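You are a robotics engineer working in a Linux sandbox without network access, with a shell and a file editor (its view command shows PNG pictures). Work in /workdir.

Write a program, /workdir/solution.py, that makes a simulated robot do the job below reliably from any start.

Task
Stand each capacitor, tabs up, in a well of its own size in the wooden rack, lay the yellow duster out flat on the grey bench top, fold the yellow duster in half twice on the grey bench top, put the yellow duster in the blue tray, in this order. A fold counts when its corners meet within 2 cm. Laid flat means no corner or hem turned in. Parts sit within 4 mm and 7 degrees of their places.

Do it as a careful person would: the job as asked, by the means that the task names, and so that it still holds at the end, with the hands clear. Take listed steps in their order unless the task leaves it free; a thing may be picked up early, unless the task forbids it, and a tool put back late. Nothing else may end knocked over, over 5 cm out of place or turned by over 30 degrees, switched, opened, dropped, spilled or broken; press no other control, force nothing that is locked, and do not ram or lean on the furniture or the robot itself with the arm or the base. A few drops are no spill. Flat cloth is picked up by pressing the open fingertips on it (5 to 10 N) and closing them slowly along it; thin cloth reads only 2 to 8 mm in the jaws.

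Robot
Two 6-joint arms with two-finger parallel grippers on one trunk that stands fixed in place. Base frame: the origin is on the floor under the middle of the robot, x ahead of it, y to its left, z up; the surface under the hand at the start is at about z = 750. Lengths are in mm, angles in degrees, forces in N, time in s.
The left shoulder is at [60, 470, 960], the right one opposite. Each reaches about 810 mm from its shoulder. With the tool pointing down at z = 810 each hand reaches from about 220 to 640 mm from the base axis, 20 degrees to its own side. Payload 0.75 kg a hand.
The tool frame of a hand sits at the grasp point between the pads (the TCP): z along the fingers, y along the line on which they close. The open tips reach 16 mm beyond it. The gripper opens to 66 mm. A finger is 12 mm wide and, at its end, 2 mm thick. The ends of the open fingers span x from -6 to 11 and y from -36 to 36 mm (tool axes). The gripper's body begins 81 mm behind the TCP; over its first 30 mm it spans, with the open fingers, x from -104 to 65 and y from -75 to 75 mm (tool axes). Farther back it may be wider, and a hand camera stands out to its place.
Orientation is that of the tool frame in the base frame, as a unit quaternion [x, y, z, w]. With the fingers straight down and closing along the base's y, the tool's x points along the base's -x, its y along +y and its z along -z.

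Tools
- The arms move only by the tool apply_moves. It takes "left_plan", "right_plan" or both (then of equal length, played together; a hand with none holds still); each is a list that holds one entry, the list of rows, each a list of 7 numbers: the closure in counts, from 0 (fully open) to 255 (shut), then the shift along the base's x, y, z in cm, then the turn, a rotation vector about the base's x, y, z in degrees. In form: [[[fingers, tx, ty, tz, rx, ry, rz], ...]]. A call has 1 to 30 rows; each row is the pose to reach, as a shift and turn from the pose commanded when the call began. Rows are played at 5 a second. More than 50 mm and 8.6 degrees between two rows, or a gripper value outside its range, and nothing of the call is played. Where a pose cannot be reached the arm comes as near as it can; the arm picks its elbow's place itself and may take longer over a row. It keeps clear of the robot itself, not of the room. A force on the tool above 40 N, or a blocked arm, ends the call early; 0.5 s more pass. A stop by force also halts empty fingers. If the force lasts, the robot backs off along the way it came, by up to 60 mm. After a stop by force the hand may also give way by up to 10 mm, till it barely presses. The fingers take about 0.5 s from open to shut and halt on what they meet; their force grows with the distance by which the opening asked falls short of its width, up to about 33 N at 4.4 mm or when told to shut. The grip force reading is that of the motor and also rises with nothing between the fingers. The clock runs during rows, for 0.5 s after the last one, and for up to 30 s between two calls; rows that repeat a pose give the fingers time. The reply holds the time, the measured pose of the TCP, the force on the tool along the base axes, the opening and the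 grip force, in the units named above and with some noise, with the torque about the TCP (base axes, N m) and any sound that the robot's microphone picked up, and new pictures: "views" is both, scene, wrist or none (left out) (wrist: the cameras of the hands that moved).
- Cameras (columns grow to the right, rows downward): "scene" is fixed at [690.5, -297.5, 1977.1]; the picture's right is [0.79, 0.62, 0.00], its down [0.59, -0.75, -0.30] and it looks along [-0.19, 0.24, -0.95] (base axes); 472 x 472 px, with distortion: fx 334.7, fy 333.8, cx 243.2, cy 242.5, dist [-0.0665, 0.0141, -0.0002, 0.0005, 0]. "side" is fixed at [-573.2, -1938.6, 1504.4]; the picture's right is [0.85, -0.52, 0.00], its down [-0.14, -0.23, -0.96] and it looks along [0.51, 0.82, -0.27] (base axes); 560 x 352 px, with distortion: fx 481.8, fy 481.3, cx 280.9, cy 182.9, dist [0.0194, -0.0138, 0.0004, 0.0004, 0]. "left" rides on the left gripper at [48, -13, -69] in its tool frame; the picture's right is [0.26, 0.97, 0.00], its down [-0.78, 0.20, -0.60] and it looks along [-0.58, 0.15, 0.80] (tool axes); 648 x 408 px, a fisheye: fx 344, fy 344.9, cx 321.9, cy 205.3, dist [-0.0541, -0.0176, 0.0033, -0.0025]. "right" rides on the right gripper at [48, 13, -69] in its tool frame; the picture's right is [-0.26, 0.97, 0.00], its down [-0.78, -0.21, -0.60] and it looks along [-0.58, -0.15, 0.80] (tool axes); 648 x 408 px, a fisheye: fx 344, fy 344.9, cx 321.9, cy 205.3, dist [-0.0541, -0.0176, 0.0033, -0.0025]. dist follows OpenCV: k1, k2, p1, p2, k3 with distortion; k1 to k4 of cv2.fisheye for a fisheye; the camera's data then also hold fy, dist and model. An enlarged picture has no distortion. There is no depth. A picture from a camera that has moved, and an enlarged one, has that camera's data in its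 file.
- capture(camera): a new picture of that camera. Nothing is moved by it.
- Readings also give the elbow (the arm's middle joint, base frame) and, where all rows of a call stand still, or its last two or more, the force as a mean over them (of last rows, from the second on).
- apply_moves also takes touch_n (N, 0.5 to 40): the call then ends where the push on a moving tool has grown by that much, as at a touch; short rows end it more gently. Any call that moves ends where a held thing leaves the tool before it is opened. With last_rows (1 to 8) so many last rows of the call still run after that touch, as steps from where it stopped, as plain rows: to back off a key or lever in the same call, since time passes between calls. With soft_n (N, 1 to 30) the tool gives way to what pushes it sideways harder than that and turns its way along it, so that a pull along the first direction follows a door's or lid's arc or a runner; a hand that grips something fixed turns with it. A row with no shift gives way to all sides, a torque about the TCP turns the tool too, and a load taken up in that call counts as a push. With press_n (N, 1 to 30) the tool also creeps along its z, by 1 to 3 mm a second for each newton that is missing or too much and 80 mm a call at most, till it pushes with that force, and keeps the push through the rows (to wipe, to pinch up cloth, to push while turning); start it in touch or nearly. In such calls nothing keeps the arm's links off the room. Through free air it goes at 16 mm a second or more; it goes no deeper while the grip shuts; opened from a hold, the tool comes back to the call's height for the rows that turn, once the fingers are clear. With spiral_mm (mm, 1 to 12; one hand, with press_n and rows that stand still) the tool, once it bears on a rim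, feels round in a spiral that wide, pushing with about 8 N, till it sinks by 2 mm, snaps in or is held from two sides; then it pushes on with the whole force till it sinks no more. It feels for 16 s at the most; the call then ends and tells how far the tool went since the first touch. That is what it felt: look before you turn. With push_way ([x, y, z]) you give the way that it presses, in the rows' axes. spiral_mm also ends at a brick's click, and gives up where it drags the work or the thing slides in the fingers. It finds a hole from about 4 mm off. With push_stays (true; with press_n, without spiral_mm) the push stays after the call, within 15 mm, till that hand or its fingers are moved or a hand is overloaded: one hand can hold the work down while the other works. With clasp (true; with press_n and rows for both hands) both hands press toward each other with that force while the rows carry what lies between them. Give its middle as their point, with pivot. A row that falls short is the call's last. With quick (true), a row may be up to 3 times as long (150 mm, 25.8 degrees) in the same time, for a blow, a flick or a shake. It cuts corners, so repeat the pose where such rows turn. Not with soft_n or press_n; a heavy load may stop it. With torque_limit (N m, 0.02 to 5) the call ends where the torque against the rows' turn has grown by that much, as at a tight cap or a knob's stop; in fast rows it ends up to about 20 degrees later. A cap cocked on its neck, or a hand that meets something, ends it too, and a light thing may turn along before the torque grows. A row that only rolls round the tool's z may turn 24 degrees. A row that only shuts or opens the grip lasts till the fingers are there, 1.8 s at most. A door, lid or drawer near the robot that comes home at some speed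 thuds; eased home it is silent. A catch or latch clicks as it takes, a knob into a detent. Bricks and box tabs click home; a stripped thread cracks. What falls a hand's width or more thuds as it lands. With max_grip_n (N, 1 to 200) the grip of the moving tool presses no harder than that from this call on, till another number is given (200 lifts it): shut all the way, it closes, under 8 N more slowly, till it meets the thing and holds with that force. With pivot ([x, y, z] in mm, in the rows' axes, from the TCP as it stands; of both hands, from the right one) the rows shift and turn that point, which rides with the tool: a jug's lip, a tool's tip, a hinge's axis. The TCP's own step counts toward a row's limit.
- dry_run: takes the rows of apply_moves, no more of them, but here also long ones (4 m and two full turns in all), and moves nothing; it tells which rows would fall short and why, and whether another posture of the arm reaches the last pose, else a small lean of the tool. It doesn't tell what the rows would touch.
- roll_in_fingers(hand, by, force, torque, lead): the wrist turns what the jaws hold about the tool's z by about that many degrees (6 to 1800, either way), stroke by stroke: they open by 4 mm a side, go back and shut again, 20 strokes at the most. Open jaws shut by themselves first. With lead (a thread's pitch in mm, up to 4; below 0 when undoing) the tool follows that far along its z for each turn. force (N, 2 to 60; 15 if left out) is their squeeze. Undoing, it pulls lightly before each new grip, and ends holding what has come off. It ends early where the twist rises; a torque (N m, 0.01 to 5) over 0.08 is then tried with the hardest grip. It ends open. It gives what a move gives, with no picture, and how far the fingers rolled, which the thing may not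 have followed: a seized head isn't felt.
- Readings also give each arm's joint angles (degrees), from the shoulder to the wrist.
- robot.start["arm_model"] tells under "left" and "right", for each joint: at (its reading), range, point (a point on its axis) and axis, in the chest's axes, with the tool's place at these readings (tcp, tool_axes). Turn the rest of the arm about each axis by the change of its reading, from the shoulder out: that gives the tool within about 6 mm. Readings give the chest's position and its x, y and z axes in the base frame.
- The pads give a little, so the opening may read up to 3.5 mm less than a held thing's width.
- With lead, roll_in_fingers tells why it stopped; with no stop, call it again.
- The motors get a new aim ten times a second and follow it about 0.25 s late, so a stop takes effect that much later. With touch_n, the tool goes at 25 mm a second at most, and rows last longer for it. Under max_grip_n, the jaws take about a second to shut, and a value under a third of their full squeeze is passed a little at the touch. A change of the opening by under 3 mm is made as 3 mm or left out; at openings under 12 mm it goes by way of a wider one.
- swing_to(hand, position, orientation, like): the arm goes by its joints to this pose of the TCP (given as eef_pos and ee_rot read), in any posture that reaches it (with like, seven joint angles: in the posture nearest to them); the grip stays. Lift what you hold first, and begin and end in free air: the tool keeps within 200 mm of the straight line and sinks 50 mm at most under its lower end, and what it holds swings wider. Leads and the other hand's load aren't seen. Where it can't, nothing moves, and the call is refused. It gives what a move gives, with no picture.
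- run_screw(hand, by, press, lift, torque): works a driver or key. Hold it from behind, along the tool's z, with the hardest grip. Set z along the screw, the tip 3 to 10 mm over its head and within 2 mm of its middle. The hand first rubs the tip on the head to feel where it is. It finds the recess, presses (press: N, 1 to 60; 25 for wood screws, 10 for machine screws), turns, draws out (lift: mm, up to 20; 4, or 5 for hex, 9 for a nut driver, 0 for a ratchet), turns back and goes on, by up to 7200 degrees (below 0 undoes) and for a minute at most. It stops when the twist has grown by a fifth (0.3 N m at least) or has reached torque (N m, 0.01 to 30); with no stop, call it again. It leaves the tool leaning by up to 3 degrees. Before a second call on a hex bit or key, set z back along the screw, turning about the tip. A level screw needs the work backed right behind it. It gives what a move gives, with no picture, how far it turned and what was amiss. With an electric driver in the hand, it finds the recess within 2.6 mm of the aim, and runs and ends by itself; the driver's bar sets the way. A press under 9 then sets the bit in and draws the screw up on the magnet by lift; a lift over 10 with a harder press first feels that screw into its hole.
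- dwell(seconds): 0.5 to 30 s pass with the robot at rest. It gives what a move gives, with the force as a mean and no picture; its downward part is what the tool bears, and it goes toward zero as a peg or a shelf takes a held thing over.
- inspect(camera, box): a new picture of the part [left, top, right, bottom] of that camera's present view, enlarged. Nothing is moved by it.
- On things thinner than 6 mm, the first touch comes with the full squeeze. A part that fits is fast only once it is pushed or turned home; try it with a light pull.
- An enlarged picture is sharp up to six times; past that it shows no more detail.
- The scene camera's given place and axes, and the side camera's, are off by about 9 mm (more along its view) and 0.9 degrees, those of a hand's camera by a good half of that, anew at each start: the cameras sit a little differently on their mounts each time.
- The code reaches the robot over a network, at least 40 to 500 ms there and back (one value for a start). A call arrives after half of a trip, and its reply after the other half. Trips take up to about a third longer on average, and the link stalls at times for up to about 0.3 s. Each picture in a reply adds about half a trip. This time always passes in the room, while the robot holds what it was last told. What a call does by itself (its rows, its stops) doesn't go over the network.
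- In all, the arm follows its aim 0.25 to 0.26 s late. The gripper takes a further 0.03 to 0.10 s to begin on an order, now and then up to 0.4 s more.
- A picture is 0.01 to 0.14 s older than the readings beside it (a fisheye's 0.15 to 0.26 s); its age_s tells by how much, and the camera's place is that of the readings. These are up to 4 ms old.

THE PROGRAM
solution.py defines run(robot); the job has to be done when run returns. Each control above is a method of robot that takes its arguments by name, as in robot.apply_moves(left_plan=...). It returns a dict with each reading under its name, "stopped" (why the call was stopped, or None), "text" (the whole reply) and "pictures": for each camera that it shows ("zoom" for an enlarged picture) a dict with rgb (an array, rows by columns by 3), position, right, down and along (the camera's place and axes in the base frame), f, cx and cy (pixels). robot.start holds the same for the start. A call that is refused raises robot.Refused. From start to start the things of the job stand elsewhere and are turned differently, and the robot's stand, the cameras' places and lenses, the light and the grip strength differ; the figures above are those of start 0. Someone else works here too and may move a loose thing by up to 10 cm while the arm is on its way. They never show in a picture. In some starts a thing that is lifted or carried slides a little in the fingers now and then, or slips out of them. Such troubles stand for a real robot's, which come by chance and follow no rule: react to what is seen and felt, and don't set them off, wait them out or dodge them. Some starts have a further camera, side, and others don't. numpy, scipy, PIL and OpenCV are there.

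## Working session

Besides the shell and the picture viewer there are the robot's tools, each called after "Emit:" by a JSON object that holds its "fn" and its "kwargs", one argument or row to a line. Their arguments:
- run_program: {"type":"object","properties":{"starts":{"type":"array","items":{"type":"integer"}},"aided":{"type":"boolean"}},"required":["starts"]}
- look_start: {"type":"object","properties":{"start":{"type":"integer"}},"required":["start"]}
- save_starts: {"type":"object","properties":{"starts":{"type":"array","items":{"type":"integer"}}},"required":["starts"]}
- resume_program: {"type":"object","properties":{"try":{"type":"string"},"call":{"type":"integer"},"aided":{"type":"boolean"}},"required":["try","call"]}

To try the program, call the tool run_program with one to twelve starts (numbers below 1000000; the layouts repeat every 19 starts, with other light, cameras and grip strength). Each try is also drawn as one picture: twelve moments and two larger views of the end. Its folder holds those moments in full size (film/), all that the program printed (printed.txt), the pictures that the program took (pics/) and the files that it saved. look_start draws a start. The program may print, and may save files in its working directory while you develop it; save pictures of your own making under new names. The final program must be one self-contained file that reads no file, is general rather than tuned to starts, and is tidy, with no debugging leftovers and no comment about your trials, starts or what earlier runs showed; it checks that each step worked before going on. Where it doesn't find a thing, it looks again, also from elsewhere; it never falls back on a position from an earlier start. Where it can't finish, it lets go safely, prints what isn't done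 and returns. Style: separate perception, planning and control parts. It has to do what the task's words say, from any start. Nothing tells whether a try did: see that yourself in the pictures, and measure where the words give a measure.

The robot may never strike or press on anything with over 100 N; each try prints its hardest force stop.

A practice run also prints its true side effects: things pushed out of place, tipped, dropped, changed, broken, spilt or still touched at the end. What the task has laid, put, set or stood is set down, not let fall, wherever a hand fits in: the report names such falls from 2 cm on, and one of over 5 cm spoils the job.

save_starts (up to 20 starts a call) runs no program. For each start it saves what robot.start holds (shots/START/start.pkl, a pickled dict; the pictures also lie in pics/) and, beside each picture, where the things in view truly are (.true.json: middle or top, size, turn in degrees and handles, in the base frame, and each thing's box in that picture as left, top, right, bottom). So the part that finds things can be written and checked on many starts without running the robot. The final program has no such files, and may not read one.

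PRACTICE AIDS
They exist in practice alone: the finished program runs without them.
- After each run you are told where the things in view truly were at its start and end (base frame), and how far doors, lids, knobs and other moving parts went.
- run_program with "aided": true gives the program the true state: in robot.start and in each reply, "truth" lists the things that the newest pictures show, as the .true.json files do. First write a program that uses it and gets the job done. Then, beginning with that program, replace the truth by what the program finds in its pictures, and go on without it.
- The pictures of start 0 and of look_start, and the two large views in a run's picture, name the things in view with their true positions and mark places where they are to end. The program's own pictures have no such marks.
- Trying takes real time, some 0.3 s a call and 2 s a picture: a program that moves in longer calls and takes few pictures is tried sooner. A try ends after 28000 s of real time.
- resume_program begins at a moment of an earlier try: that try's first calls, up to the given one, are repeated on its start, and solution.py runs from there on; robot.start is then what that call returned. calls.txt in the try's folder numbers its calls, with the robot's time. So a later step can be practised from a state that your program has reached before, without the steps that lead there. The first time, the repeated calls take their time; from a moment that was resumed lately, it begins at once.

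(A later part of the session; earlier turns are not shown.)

```bash
cd /workdir && wc -l src/*.py && cat src/a_head.py src/b_geometry.py
```

```text
    57 src/a_head.py
   301 src/b_geometry.py
   303 src/c_perception.py
   171 src/d_capacitors.py
   184 src/e_duster.py
    92 src/f_calibration.py
   255 src/g_planning.py
   301 src/gb_duster_plans.py
   283 src/h_control.py
   104 src/j_survey.py
   185 src/k_racking.py
   304 src/l_spreading.py
    48 src/m_folding.py
  2588 total
"""Rack the capacitors, lay the duster out flat, fold it twice and put it in the tray.

Parts of this file: geometry, perception, calibration, planning, control, and the job itself.
Lengths are in mm. Angles are in radians unless a name or a comment says degrees. Poses are 4 x 4 matrices.
"""
import copy
import itertools
from dataclasses import dataclass, field, replace

import cv2
import numpy as np
from scipy import ndimage
from scipy.optimize import least_squares
from scipy.spatial import cKDTree
from scipy.spatial.transform import Rotation

BENCH_Z = 750.0
BENCH_SIZE = np.array([680.0, 1040.0])
WALL_GAP = 15.0                              # between the bench's left edge and the wall
RACK_SIZE = np.array([230.0, 130.0, 28.0])
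RACK_TOP_Z = BENCH_Z + RACK_SIZE[2]
LABEL_SIZE, LABEL_Y = (26.0, 9.0), -55.6     # the coloured mark before each pair of wells
WELL_DEPTH = 20.0
WELL_PLAY = 0.3                              # a well's radius less that of its capacitor
TRAY_SIZE = np.array([280.0, 230.0, 30.0])
TRAY_FLOOR_Z = BENCH_Z + 4.0
CARD_SIZE = np.array([193.0, 420.0, 265.0])  # the instruction card, which stands like a tent
CARD_RIDGE = 135.0                           # behind its front foot
DUSTER_SIZE = np.array([392.0, 294.0])
CHECK, STRIPE = 48.7, 8.0                    # the duster's pattern: each check has a stripe along two of its sides
CLOTH_Z = BENCH_Z + 1.5
TAB_HEIGHT = 9.0
TIP_REACH = 16.0                             # of the fingertips beyond the TCP
FULL_OPENING = 66.0
PAD = np.array([2.0, 0.0, 8.0])              # where the fingers bear on a rigid thing, in the tool frame
TIP = np.array([2.0, 0.0, TIP_REACH])        # between the fingers' ends, in the tool frame
UP = np.array([0.0, 0.0, 1.0])


@dataclass(frozen=True)
class Kind:
    """A size of capacitor, and the place of its two wells along the rack."""
    name: str
    radius: float
    height: float
    lid: float                               # radius of the dark disc that bears the tabs
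    well_x: float


KINDS = (Kind('blue', 12.5, 55.0, 10.2, -87.5), Kind('white', 15.0, 62.0, 12.7, -33.5),
         Kind('silver', 17.5, 70.0, 15.2, 24.5), Kind('black', 20.0, 76.7, 20.0, 86.5))
WELLS = tuple((kind, np.array([kind.well_x, y, 0.0])) for kind in KINDS for y in (35.5, -22.5))


class Trouble(Exception):
    """A step could not be done."""


# ======================================================================================================
# Geometry
# ======================================================================================================

def unit(vector):
    vector = np.asarray(vector, float)
    return vector / (np.linalg.norm(vector, axis=-1, keepdims=True) + 1e-12)


def turn(rotation_vector):
    return cv2.Rodrigues(np.asarray(rotation_vector, float))[0]


def turn_vector(matrix):
    return Rotation.from_matrix(matrix).as_rotvec()


def nearest_turn(matrix):
    u, _, vt = np.linalg.svd(np.asarray(matrix, float))
    return u @ vt


def make_pose(position=(0, 0, 0), axes=np.eye(3)):
    pose = np.eye(4)
    pose[:3, :3], pose[:3, 3] = axes, position
    return pose


def small_pose(change):
    """The pose of a shift (mm) and a rotation vector (degrees)."""
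    return make_pose(change[:3], turn(np.radians(change[3:6])))


def pose_change(pose):
    return np.r_[pose[:3, 3], np.degrees(turn_vector(pose[:3, :3]))]


def level_pose(x, y, z, yaw):
    return make_pose((x, y, z), turn((0, 0, yaw)))


def yaw_of(pose):
    return np.arctan2(pose[1, 0], pose[0, 0])


def inverse(pose):
    return make_pose(-pose[:3, :3].T @ pose[:3, 3], pose[:3, :3].T)


def carry(pose, points):
    return np.asarray(points, float) @ pose[:3, :3].T + pose[:3, 3]


def shifted(pose, shift):
    return make_pose(pose[:3, 3] + shift, pose[:3, :3])


def lifted(pose, height):
    return shifted(pose, height * UP)


def at_level(pose, z):
    return lifted(pose, z - pose[2, 3])


def blend(first, second, share):
    swing = turn_vector(second[:3, :3] @ first[:3, :3].T)
    return make_pose(first[:3, 3] + share * (second[:3, 3] - first[:3, 3]), turn(share * swing) @ first[:3, :3])


def tool_axes(yaw=0.0, lean=0.0, roll=0.0):
    """Fingers down with the camera facing `yaw`, the tips swung forward by `lean` and to the left by `roll` (degrees)."""
    yaw, lean, roll = np.radians([yaw, lean, roll])
    return turn((0, 0, yaw)) @ turn((0, -lean, 0)) @ turn((roll, 0, 0)) @ np.diag([-1.0, 1.0, -1.0])


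def heading(angle):
    return np.stack([np.cos(angle), np.sin(angle), np.zeros_like(angle)], -1)


def bearing(vector):
    return np.arctan2(vector[1], vector[0])


def wrapped(angle, period=2 * np.pi):
    return (angle + period / 2) % period - period / 2


def at_height(points, z):
    points = np.asarray(points, float)
    return np.concatenate([points[..., :2], np.broadcast_to(z, points.shape[:-1])[..., None]], -1)


def flat_distance(first, second):
    return np.linalg.norm(np.asarray(first)[..., :2] - np.asarray(second)[..., :2], axis=-1)


def passing(origin, rays, point):
    """Where rays from `origin` come nearest to the plumb line through `point`."""
    level = rays[..., :2]
    return origin + rays * (level @ (point - origin)[:2] / (np.sum(level ** 2, -1) + 1e-9))[..., None]


def crossing(origins, rays):
    """The point nearest to two rays, and by how much they miss each other."""
    lengths = np.linalg.lstsq(np.array([rays[0], -rays[1]]).T, origins[1] - origins[0], rcond=None)[0]
    points = np.array(origins) + lengths[:, None] * rays
    return points.mean(0), np.linalg.norm(points[0] - points[1])


def box_corners(size):
    """The four corners of a rectangle about the origin, anticlockwise."""
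    return np.array([[1, 1, 0], [-1, 1, 0], [-1, -1, 0], [1, -1, 0]]) * np.r_[size[:2], 0] / 2


def outside(gaps):
    """Signed distance from a solid, given the distances past each of its perpendicular faces."""
    return np.linalg.norm(np.maximum(gaps, 0), axis=-1) + np.minimum(gaps.max(-1), 0)


class View:
    """A picture and the camera that took it; `pose` has the picture's right, down and along as its axes."""

    def __init__(self, picture):
        self.rgb = np.asarray(picture['rgb'], np.float32)
        axes = nearest_turn(np.array([picture['right'], picture['down'], picture['along']]).T)
        self.pose = make_pose(picture['position'], axes)
        self.focal = np.array([picture['f'], picture.get('fy', picture['f'])])
        self.centre = np.array([picture['cx'], picture['cy']])
        self.model = picture.get('model')
        self.dist = np.asarray(picture.get('dist', ()), float)
        self.size = np.array(self.rgb.shape[1::-1])

    @property
    def position(self):
        return self.pose[:3, 3]

    def placed(self, pose):
        view = copy.copy(self)
        view.pose = pose
        return view

    def _distort(self, local):
        k = self.dist
        if self.model == 'fisheye':
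            radius = np.hypot(local[..., 0], local[..., 1]) + 1e-9
            angle = np.arctan2(radius, local[..., 2])
            a2 = np.minimum(angle, 1.25) ** 2
            return local[..., :2] * (angle * (1 + a2 * (k[0] + a2 * (k[1] + a2 * (k[2] + a2 * k[3])))) / radius)[..., None]
        flat = local[..., :2] / np.maximum(local[..., 2:], 1e-3)
        if self.model is None:
            return flat
        x, y = flat[..., 0], flat[..., 1]
        r2 = np.minimum(x * x + y * y, 2.0)
        gain = 1 + r2 * (k[0] + r2 * (k[1] + r2 * k[4]))
        return np.stack([x * gain + 2 * k[2] * x * y + k[3] * (r2 + 2 * x * x),
                         y * gain + k[2] * (r2 + 2 * y * y) + 2 * k[3] * x * y], -1)

    def project(self, points):
        local = (np.asarray(points, float) - self.position) @ self.pose[:3, :3]
        return self._distort(local) * self.focal + self.centre

    def rays(self, pixels):
        wanted = (np.asarray(pixels, float) - self.centre) / self.focal
        guess = wanted.copy()
        for _ in range(12):
            if self.model == 'fisheye':
                angle = np.linalg.norm(guess, axis=-1, keepdims=True) + 1e-9
                local = np.concatenate([guess / angle * np.sin(angle), np.cos(angle)], -1)
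            else:
                local = at_height(guess, 1.0)
            guess = guess + wanted - self._distort(local)
        return unit(local) @ self.pose[:3, :3].T

    def on_level(self, pixels, z):
        rays = self.rays(pixels)
        return self.position + rays * ((z - self.position[2]) / np.minimum(rays[..., 2], -1e-3))[..., None]

    def shows(self, points, margin=2):
        pixels = self.project(points)
        return np.all((pixels >= margin) & (pixels <= self.size - 1 - margin), -1)

    def sample(self, points, image=None):
        """The image's values at a two-dimensional array of points; zero outside of the picture."""
        pixels = np.clip(self.project(points), -9, 9999).astype(np.float32)
        image = self.rgb if image is None else np.asarray(image, np.float32)
        return cv2.remap(image, pixels[..., 0], pixels[..., 1], cv2.INTER_LINEAR)

    def covered_by(self, points):
        """Mask of the picture's part within the outline of these points."""
        mask = np.zeros(self.rgb.shape[:2], np.uint8)
        pixels = np.clip(self.project(points), -5000, 5000).reshape(-1, 2)
        cv2.fillConvexPoly(mask, cv2.convexHull(np.round(pixels).astype(np.int32)), 1)
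        return mask > 0

    def box_round(self, points, least=40):
        """A square part of the picture that holds these points, as far as it can."""
        pixels = np.clip(self.project(points).reshape(-1, 2), 0, self.size)
        half = np.clip(np.ptp(pixels, axis=0).max() / 2, least, self.size.min() / 2 - 1)
        middle = np.clip((pixels.min(0) + pixels.max(0)) / 2, half, self.size - half)
        return [int(value) for value in np.r_[middle - half, middle + half]]


class Grid:
    """A level raster of points; columns run along its own x and rows along its own y."""

    def __init__(self, pose, size, step):
        self.pose, self.step = pose, step
        self.half = np.round(np.asarray(size[:2], float) / 2 / step)
        x, y = np.meshgrid(*(np.arange(-half, half + 1) * step for half in self.half))
        self.local = np.stack([x, y, np.zeros_like(x)], -1)
        self.points = carry(pose, self.local)

    def point(self, cells):
        return carry(self.pose, at_height((np.asarray(cells, float) - self.half) * self.step, 0.0))

    def cell(self, points):
        return carry(inverse(self.pose), points)[..., :2] / self.step + self.half


class Chain:
    """The six moving joints of an arm, as the robot describes them."""
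    JOINTS = [0, 1, 3, 4, 5, 6]

    def __init__(self, model, chest):
        self.zero = np.radians(np.array(model['at'])[self.JOINTS])
        self.limits = np.radians(np.array(model['range'])[self.JOINTS])
        self.points = np.array(model['point'])[self.JOINTS] + chest
        self.axes = unit(np.array(model['axis'])[self.JOINTS])
        self.tool = make_pose(np.array(model['tcp']) + chest, nearest_turn(np.array(model['tool_axes']).T))
        self.shoulder = self.points[1]

    def forward(self, joints):
        """The tool's pose, the Jacobian and a point on each joint's axis."""
        pose, axes, points = np.eye(4), np.empty((6, 3)), np.empty((6, 3))
        for i in range(6):
            axes[i], points[i] = pose[:3, :3] @ self.axes[i], carry(pose, self.points[i])
            swing = turn(self.axes[i] * (joints[i] - self.zero[i]))
            pose = pose @ make_pose(self.points[i] - swing @ self.points[i], swing)
        pose = pose @ self.tool
        return pose, np.vstack([np.cross(axes, pose[:3, 3] - points).T, axes.T]), points

    def pose(self, joints):
        return self.forward(joints)[0]

    def weight_torques(self, joints):
        """Roughly what each joint bears of the arm's own weight (N m)."""
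        _, jacobian, points = self.forward(joints)
        links = ((1, 1.3, (points[1] + points[2]) / 2), (2, 1.2, (points[2] + points[4]) / 2),
                 (3, 0.6, points[4]), (4, 1.0, points[5]))
        torques = np.zeros(6)
        for last, mass, middle in links:
            moments = np.cross((middle - points[:last + 1]) / 1000, -9.81 * mass * UP)
            torques[:last + 1] += np.sum(moments * jacobian[3:, :last + 1].T, 1)
        return torques

    def backward(self, pose, seed):
        """The joints near `seed` that give this pose, or None."""
        joints = np.array(seed, float)
        for _ in range(40):
            reached, jacobian, _ = self.forward(joints)
            miss = np.r_[pose[:3, 3] - reached[:3, 3], 200 * turn_vector(pose[:3, :3] @ reached[:3, :3].T)]
            if np.abs(miss).max() < 0.02:
                return joints
            jacobian[3:] *= 200
            step = np.linalg.solve(jacobian.T @ jacobian + 4 * np.eye(6), jacobian.T @ miss)
            joints += step * min(1.0, 0.4 / np.abs(step).max())
        return None

    def direct(self, pose):
        """The joints for this pose with the elbow up and the wrist bent down, or None; limits aren't checked."""
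        wrist = carry(pose @ inverse(self.tool), self.points[4])
        upper, fore = self.points[2] - self.shoulder, self.points[4] - self.points[2]
        lengths = np.linalg.norm(upper), np.linalg.norm(fore), np.linalg.norm(wrist - self.shoulder)
        if not 60 < lengths[2] < lengths[0] + lengths[1] - 1:
            return None

        def slopes(a, b, reach):
            rise = np.arcsin(reach[2] / np.linalg.norm(reach))
            c = np.linalg.norm(reach)
            return rise + np.arccos((a * a + c * c - b * b) / (2 * a * c)), np.arccos((a * a + b * b - c * c) / (2 * a * b))

        was, now = self.points[4] - self.shoulder, wrist - self.shoulder
        (raised_was, bend_was), (raised, bend) = slopes(*lengths[:2], was), slopes(*lengths[:2], now)
        joints = self.zero.copy()
        joints[:3] += [wrapped(bearing(now) - bearing(was)) * self.axes[0, 2], raised_was - raised, bend_was - bend]
        joints[3:] = 0.0
        straight, jacobian, _ = self.forward(joints)
        roll, pitch, spin = jacobian[3:, 3:].T
        frame = np.array([roll, pitch, np.cross(roll, pitch)]).T
        wanted = nearest_turn(frame.T @ pose[:3, :3] @ straight[:3, :3].T @ frame)
        bent = np.arccos(np.clip(wanted[0, 0], -1, 1))
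        joints[3:] = (np.arctan2(wanted[1, 0], -wanted[2, 0]), bent,
                      np.arctan2(wanted[0, 1], wanted[0, 2]) * np.sign(roll @ spin))
        return self.backward(pose, joints)

    def margin(self, joints):
        """How far the nearest joint is from its limit."""
        return min(np.min(joints - self.limits[:, 0]), np.min(self.limits[:, 1] - joints))
```

```bash
cd /workdir && cat src/c_perception.py
```

```text
# ======================================================================================================
# Perception: colours, edges, and the fixed things
# ======================================================================================================

GREY = 128.0                                  # pictures are balanced to show the bench at this level
FINGER_LEVEL = 90.0
FINGER_CORNER = np.array([7.0, 33.3, 16.0])   # of an open finger, in the tool frame


def bench_colour(view, former=None):
    """The colour in which this picture shows the bench top, or `former` if it shows too little of it."""
    colours = view.sample(Grid(level_pose(560, 115, BENCH_Z, 0), (600, 960), 6).points).reshape(-1, 3)
    colours = colours[colours.min(1) > 50] if former is None else view.rgb[::4, ::4].reshape(-1, 3)
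    guess = np.array([0.99, 1.0, 0.92]) if former is None else former / former[1]
    colours = colours[(colours[:, 1] > 70) & (colours[:, 1] < 225)]
    for tolerance in ((0.13, 0.06, 0.035) if former is None else (0.035,)):
        alike = colours[np.abs(colours / colours[:, 1:2] - guess).max(1) < tolerance]
        if len(alike) < 300:
            return guess * GREY if former is None else former
        colour = np.median(alike, 0)
        guess = colour / colour[1]
    return colour if former is None else former / former[1] * colour[1]


def ramp(value, low, high):
    return np.clip((value - low) / (high - low), 0, 1)


def shares(rgb):
    """Green and blue as shares of red."""
    return rgb[..., 1] / (rgb[..., 0] + 1), rgb[..., 2] / (rgb[..., 0] + 1)


def bright_wood(rgb):
    green, blue = shares(rgb)
    return ramp(rgb[..., 0], 95, 135) * ramp(-np.abs(blue - 0.53), -0.2, -0.12) * ramp(-np.abs(green - 0.77), -0.14, -0.08)


def bench_grey(rgb):
    level = rgb.mean(-1)
    return ramp(-np.ptp(rgb, axis=-1) / (level + 1), -0.075, -0.04) * ramp(level, 65, 90) * ramp(-level, -190, -165)


def blueness(rgb):
    return (rgb[..., 2] - rgb[..., 0]) / (rgb[..., 2] + rgb[..., 0] + 20)


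def smooth(image, sigma):
    return cv2.GaussianBlur(np.asarray(image, np.float32), (0, 0), sigma)


def softened(misses, scale):
    """Misses whose squares grow only slowly past `scale`, so that stray ones count little."""
    return np.sign(misses) * scale * np.sqrt(np.log1p((misses / scale) ** 2))


def values_at(image, pixels, outside=np.nan):
    where = [pixels[..., 1], pixels[..., 0]]
    if image.ndim == 2:
        return ndimage.map_coordinates(np.asarray(image, np.float32), where, order=1, cval=outside)
    return np.stack([values_at(image[..., i], pixels, outside) for i in range(image.shape[2])], -1)


@dataclass
class Edges:
    """Where a picture shows the edges of a model."""
    pixels: np.ndarray
    normals: np.ndarray
    found: np.ndarray
    before: np.ndarray
    after: np.ndarray

    def misses(self, view, points):
        return np.sum((view.project(points[self.found]) - self.pixels[self.found]) * self.normals[self.found], 1)


def snap_to_edges(view, points, tangents, outwards, reach, step_of, least):
    """Searches `reach` mm across each model edge for the greatest `step_of(inner colour, outer colour)`."""
    pixels = view.project(points)
    along = unit(view.project(points + 0.3 * tangents) - pixels)
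    normals = np.stack([along[:, 1], -along[:, 0]], 1)
    normals *= np.sign(np.sum(normals * (view.project(points + 0.3 * outwards) - pixels), 1))[:, None]
    span = max(2.0, reach * view.focal[0] / np.median(np.linalg.norm(points - view.position, axis=1)))
    offsets = np.arange(-span - 1, span + 1.01, 0.25)
    profiles = values_at(smooth(view.rgb, 0.6), pixels[:, None] + offsets[:, None] * normals[:, None])
    inside = ~np.isnan(profiles).any((1, 2))
    profiles = np.nan_to_num(profiles)
    steps = step_of(profiles[:, :-8], profiles[:, 8:])
    best, rows = steps.argmax(1), np.arange(len(points))
    found = inside & (best > 0) & (best < steps.shape[1] - 1) & (steps[rows, best] > least)
    best = np.clip(best, 1, steps.shape[1] - 2)
    low, top, high = (steps[rows, best + i] for i in (-1, 0, 1))
    offset = offsets[best + 4] + 0.25 * np.clip(0.5 * (low - high) / (low - 2 * top + high - 1e-9), -1, 1)
    return Edges(pixels + offset[:, None] * normals, normals, found, profiles[rows, best], profiles[rows, best + 8])


def circle(radius, count):
    """Points, tangents and outward directions."""
    outwards = heading(np.arange(count) * 2 * np.pi / count)
    return radius * outwards, np.cross(UP, outwards), outwards


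def outline(corners, spacing, trim):
    """Points, tangents and outward directions along the sides of an anticlockwise polygon."""
    points, tangents = [], []
    for first, second in zip(corners, np.roll(corners, -1, 0)):
        lengths = np.arange(trim, np.linalg.norm(second - first) - trim, spacing)
        points.append(first + lengths[:, None] * unit(second - first))
        tangents.append(np.tile(unit(second - first), (len(lengths), 1)))
    tangents = np.vstack(tangents)
    return np.vstack(points), tangents, np.cross(tangents, UP)


def best_match(view, evidence, template, guess, span, yaws):
    """The level pose near `guess` at which `template`, a Grid with weights, gathers the most evidence."""
    grid, weights = template
    best = (-np.inf, None)
    for yaw in yaws:
        area = Grid(guess @ level_pose(0, 0, 0, yaw), 2 * grid.half * grid.step + 2 * span, grid.step)
        scores = cv2.matchTemplate(view.sample(area.points, evidence), weights.astype(np.float32), cv2.TM_CCORR)
        _, score, _, cell = cv2.minMaxLoc(scores)
        if score > best[0]:
            best = (score, make_pose(area.point(np.array(cell) + grid.half), area.pose[:3, :3]))
    return best[0] / np.abs(weights).sum(), best[1]


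def within(points, size, grow=0.0):
    return np.all(np.abs(points[..., :2]) < np.asarray(size[:2]) / 2 + grow, -1)


def rack_template(step):
    grid = Grid(np.eye(4), RACK_SIZE + 30, step)
    weights = np.where(within(grid.local, RACK_SIZE), 1.0, -1.0)
    for kind, centre in WELLS:
        weights[flat_distance(grid.local, centre) < kind.radius] = -2.0
    return grid, weights


def rack_edges():
    """Points, tangents and directions toward the wood, and what each lies on: a well, a label, the top or the foot."""
    parts = [(*circle(kind.radius + WELL_PLAY, 40), centre, 'well') for kind, centre in WELLS]
    parts += [(*outline(box_corners(LABEL_SIZE), 2.4, 1.7), (kind.well_x, LABEL_Y, 0), 'label') for kind in KINDS]
    points, tangents, outwards = outline(box_corners(RACK_SIZE), 5, 9)
    parts += [(points, tangents, -outwards, -drop * UP, name) for drop, name in ((0, 'top'), (RACK_SIZE[2] - 1, 'foot'))]
    return (np.vstack([part[0] + part[3] for part in parts]), np.vstack([part[1] for part in parts]),
            np.vstack([part[2] for part in parts]), np.concatenate([[part[4]] * len(part[0]) for part in parts]))


def wood_evidence(view, hidden):
    evidence = 2 * bright_wood(smooth(view.rgb, 0.7)) - 1
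    return evidence if hidden is None else evidence * ~hidden


def search_rack(view, guess, span, turns, hidden=None):
    """A rough pose of the rack's top within `span` mm and `turns` degrees of `guess`."""
    evidence = wood_evidence(view, hidden)
    _, rough = best_match(view, evidence, rack_template(4), guess, span, np.radians(np.arange(-turns, turns + 1, 4)))
    return best_match(view, evidence, rack_template(2), rough, 8, np.radians(np.arange(-3, 4)))[1]


def aim_at_rack(view, rack, hidden=None):
    """Where a rack of known pose seems to be to a camera that may be turned by some degrees."""
    sight = rack[:3, 3] - view.position
    distance, across = np.linalg.norm(sight), unit(np.cross(rack[:3, 1], sight))
    screen = make_pose(rack[:3, 3], np.array([across, np.cross(unit(sight), across), unit(sight)]).T)
    grid, (plan, weights) = Grid(np.eye(4), (270, 270), 1.5), rack_template(1)
    rays = carry(screen, grid.local) - view.position
    top = view.position + rays * ((rack[2, 3] - view.position[2]) / np.minimum(rays[..., 2:], -1))
    cells = plan.cell(carry(inverse(rack), top)).astype(np.float32)
    template = cv2.remap(weights.astype(np.float32), cells[..., 0], cells[..., 1], cv2.INTER_LINEAR)
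    _, found = best_match(view, wood_evidence(view, hidden), (grid, template), screen, 0.14 * distance + 15, np.radians(np.arange(-8, 9, 2)))
    swing = turn(np.cross(unit(sight), unit(found[:3, 3] - view.position))) @ found[:3, :3] @ screen[:3, :3].T
    return make_pose(view.position + swing @ sight, swing @ rack[:3, :3])


@dataclass
class Sighting:
    """The rack's pose as one picture shows it, the weight of each of its free parts, and how many edge points agree."""
    pose: np.ndarray
    information: np.ndarray
    support: int
    share: float

    @property
    def sure(self):
        return self.support >= 40 and self.share > 0.6 and np.linalg.eigvalsh(self.information)[0] > 0.2


def fit_rack(view, guess, level, hidden=None):
    """The pose of the rack's top from its edges, or None; with `level` it only shifts and turns on the bench."""
    points, tangents, woodward, parts = rack_edges()
    free = [0, 1, 5] if level else list(range(6))
    pose = guess

    def moved(change):
        full = np.zeros(6)
        full[free] = change[:-1]
        return pose @ small_pose(full)

    def toward_wood(before, after):
        return np.where((parts == 'well')[:, None], (after - before)[..., 0], ((after - before) @ (1.0, 0.0, -1.0)))

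    for reach in (8, 5, 3.5, 2.2, 1.4):
        world, inwards = carry(pose, points), woodward @ pose[:3, :3].T
        facing = np.sum(inwards * (world - view.position), 1) > 0
        shown = view.shows(world, 6) & np.select([parts == 'top', parts == 'foot'], [~facing, facing & level], True)
        if hidden is not None:
            shown &= values_at(hidden, view.project(world), 1) < 0.1
        edges = snap_to_edges(view, world, tangents @ pose[:3, :3].T, inwards, reach, toward_wood, 15)
        edges.found &= shown & (shares(edges.after)[1] < 0.78) & ((shares(edges.before)[1] < 0.8) | (parts != 'well'))
        if edges.found.sum() < 30:
            return None
        trust = np.where(parts == 'foot', 0.4, 1.0)[edges.found]
        fit = least_squares(lambda x: np.r_[trust * (edges.misses(view, carry(moved(x), points)) + x[-1]), 3 * x[-1], 0.01 * x],
                            np.zeros(len(free) + 1), loss='cauchy', f_scale=max(0.3, reach / 6))
        pose = moved(fit.x)
    support = int(np.sum(np.abs(fit.fun[:edges.found.sum()]) < 0.7))
    return Sighting(pose, np.linalg.inv(np.linalg.inv(fit.jac.T @ fit.jac)[:-1, :-1]), support, support / shown.sum())


def find_bench(view):
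    """The pose of the bench top's middle."""
    points, _, outwards = outline(box_corners(BENCH_SIZE), 10, 10)
    colours, grey = smooth(view.rgb, 0.7), bench_grey(smooth(view.rgb, 0.7))
    shifts = at_height(np.array(list(itertools.product(np.arange(420, 700, 3.0), np.arange(0, 230, 3.0)))), BENCH_Z)
    inner, outer = (shifts[:, None] + points + side * outwards for side in (-5, 5))
    contrast = ramp(np.linalg.norm(view.sample(inner, colours) - view.sample(outer, colours), axis=-1), 4, 45)
    return make_pose(shifts[np.argmax((contrast * view.sample(inner, grey) * view.shows(outer)).sum(1))])


def find_tray(view, guess, span, turns):
    """The pose of the middle of the tray's rim, or None."""
    grid = Grid(np.eye(4), TRAY_SIZE + 40, 4)
    weights = np.where(within(grid.local, TRAY_SIZE), 1.0, -1.0)
    evidence = 2 * ramp(blueness(view.rgb), 0.12, 0.25) - 1
    score, pose = best_match(view, evidence, (grid, weights), guess, span, np.radians(np.arange(-turns, turns + 1, 4)))
    if score < 0.15:
        return None
    points, tangents, outwards = outline(box_corners(TRAY_SIZE), 6, 25)
    for reach in (12, 6, 3):
        world, axes = carry(pose, points), pose[:3, :3].T
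        edges = snap_to_edges(view, world, tangents @ axes, outwards @ axes, reach,
                              lambda inner, outer: blueness(inner) - blueness(outer), 0.08)
        if edges.found.sum() < 30:
            return None
        # A wall that faces the camera hides the rim's outer edge, and ends at its own foot.
        facing = np.sum(outwards @ axes * (view.position - world), 1) > 0
        seen = points - np.outer(facing, TRAY_SIZE[2] * UP)
        fit = least_squares(lambda x: np.r_[edges.misses(view, carry(pose @ level_pose(x[0], x[1], 0, x[2] / 100),
                                                                      seen + x[3] * outwards)), 0.5 * x[3], 0.01 * x],
                            np.zeros(4), loss='cauchy', f_scale=0.7)
        pose = pose @ level_pose(fit.x[0], fit.x[1], 0, fit.x[2] / 100)
    return pose


def find_card(view, bench):
    """The pose of the middle of the instruction card's front foot, or None."""
    level = view.rgb.mean(-1)
    paper = ramp(level, 145, 180) * ramp(-np.ptp(view.rgb, axis=-1) / (level + 1), -0.25, -0.17)
    grey = bench_grey(smooth(view.rgb, 0.7))
    across, up = np.array([0, CARD_SIZE[1] / 2, 0]), np.array([CARD_RIDGE, 0, CARD_SIZE[2]])
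    u, w = np.linspace(-0.97, 0.97, 28)[:, None], np.linspace(0.03, 0.5, 8)[:, None]
    inner = np.vstack([u * across + 0.015 * up, 0.975 * across + w * up, -0.975 * across + w * up])
    outer = np.vstack([u * across - (10, 0, 0), 1.05 * across + w * up, -1.05 * across + w * up])

    def seen(poses, points, image):
        x, y, yaw = poses.T[:, :, None]
        return view.sample(np.stack([x + np.cos(yaw) * points[:, 0] - np.sin(yaw) * points[:, 1],
                                     y + np.sin(yaw) * points[:, 0] + np.cos(yaw) * points[:, 1],
                                     BENCH_Z + points[:, 2] + 0 * x], -1), image)

    best = np.r_[bench[:2, 3] + (100, 150), 0.0]
    for spans, steps in (((200, 300, 0.6), (5, 20, 0.04)), ((10, 40, 0.04), (2, 3, 0.01))):
        tries = best + np.array(list(itertools.product(*(np.arange(-a, a + b / 2, b) for a, b in zip(spans, steps)))))
        scores = np.concatenate([(seen(part, inner, paper) * seen(part, outer, grey)).mean(1)
                                 for part in np.array_split(tries, 8)])
        best = tries[scores.argmax()]
    return level_pose(best[0], best[1], BENCH_Z, best[2]) if scores.max() > 0.25 else None


def find_fingertips(views):
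    """The pixels of the open fingers' two foremost corners; `views` are in the tool frame, before changing backgrounds."""
    view = views[0]
    brightest = np.max([smooth(each.rgb.max(-1), 0.6) for each in views], 0)
    fine = cv2.resize(brightest, None, fx=4, fy=4, interpolation=cv2.INTER_LINEAR)
    dark = cv2.morphologyEx((fine < FINGER_LEVEL).astype(np.uint8), cv2.MORPH_OPEN, np.ones((3, 3)))
    _, parts = cv2.connectedComponents(dark)
    tips = []
    for side in (-1, 1):
        corner = FINGER_CORNER * (1, side, 1)
        root = np.round(4 * view.project(corner + (0, 12 * side, -22))).astype(int)
        near = parts[max(root[1] - 100, 0):root[1] + 100, max(root[0] - 100, 0):root[0] + 100]
        if not near.any():
            return None
        pixels = (np.argwhere(parts == np.bincount(near[near > 0]).argmax())[:, ::-1] - 1.5) / 4
        pixels = pixels[np.linalg.norm(pixels - view.project(corner), axis=1) < 70]
        if len(pixels) == 0:
            return None
        forward = unit(view.project(corner + (1, -0.8 * side, 1)) - view.project(corner))
        tips.append(pixels[np.argsort(pixels @ forward)[-8:]].mean(0))
    return np.array(tips)
```

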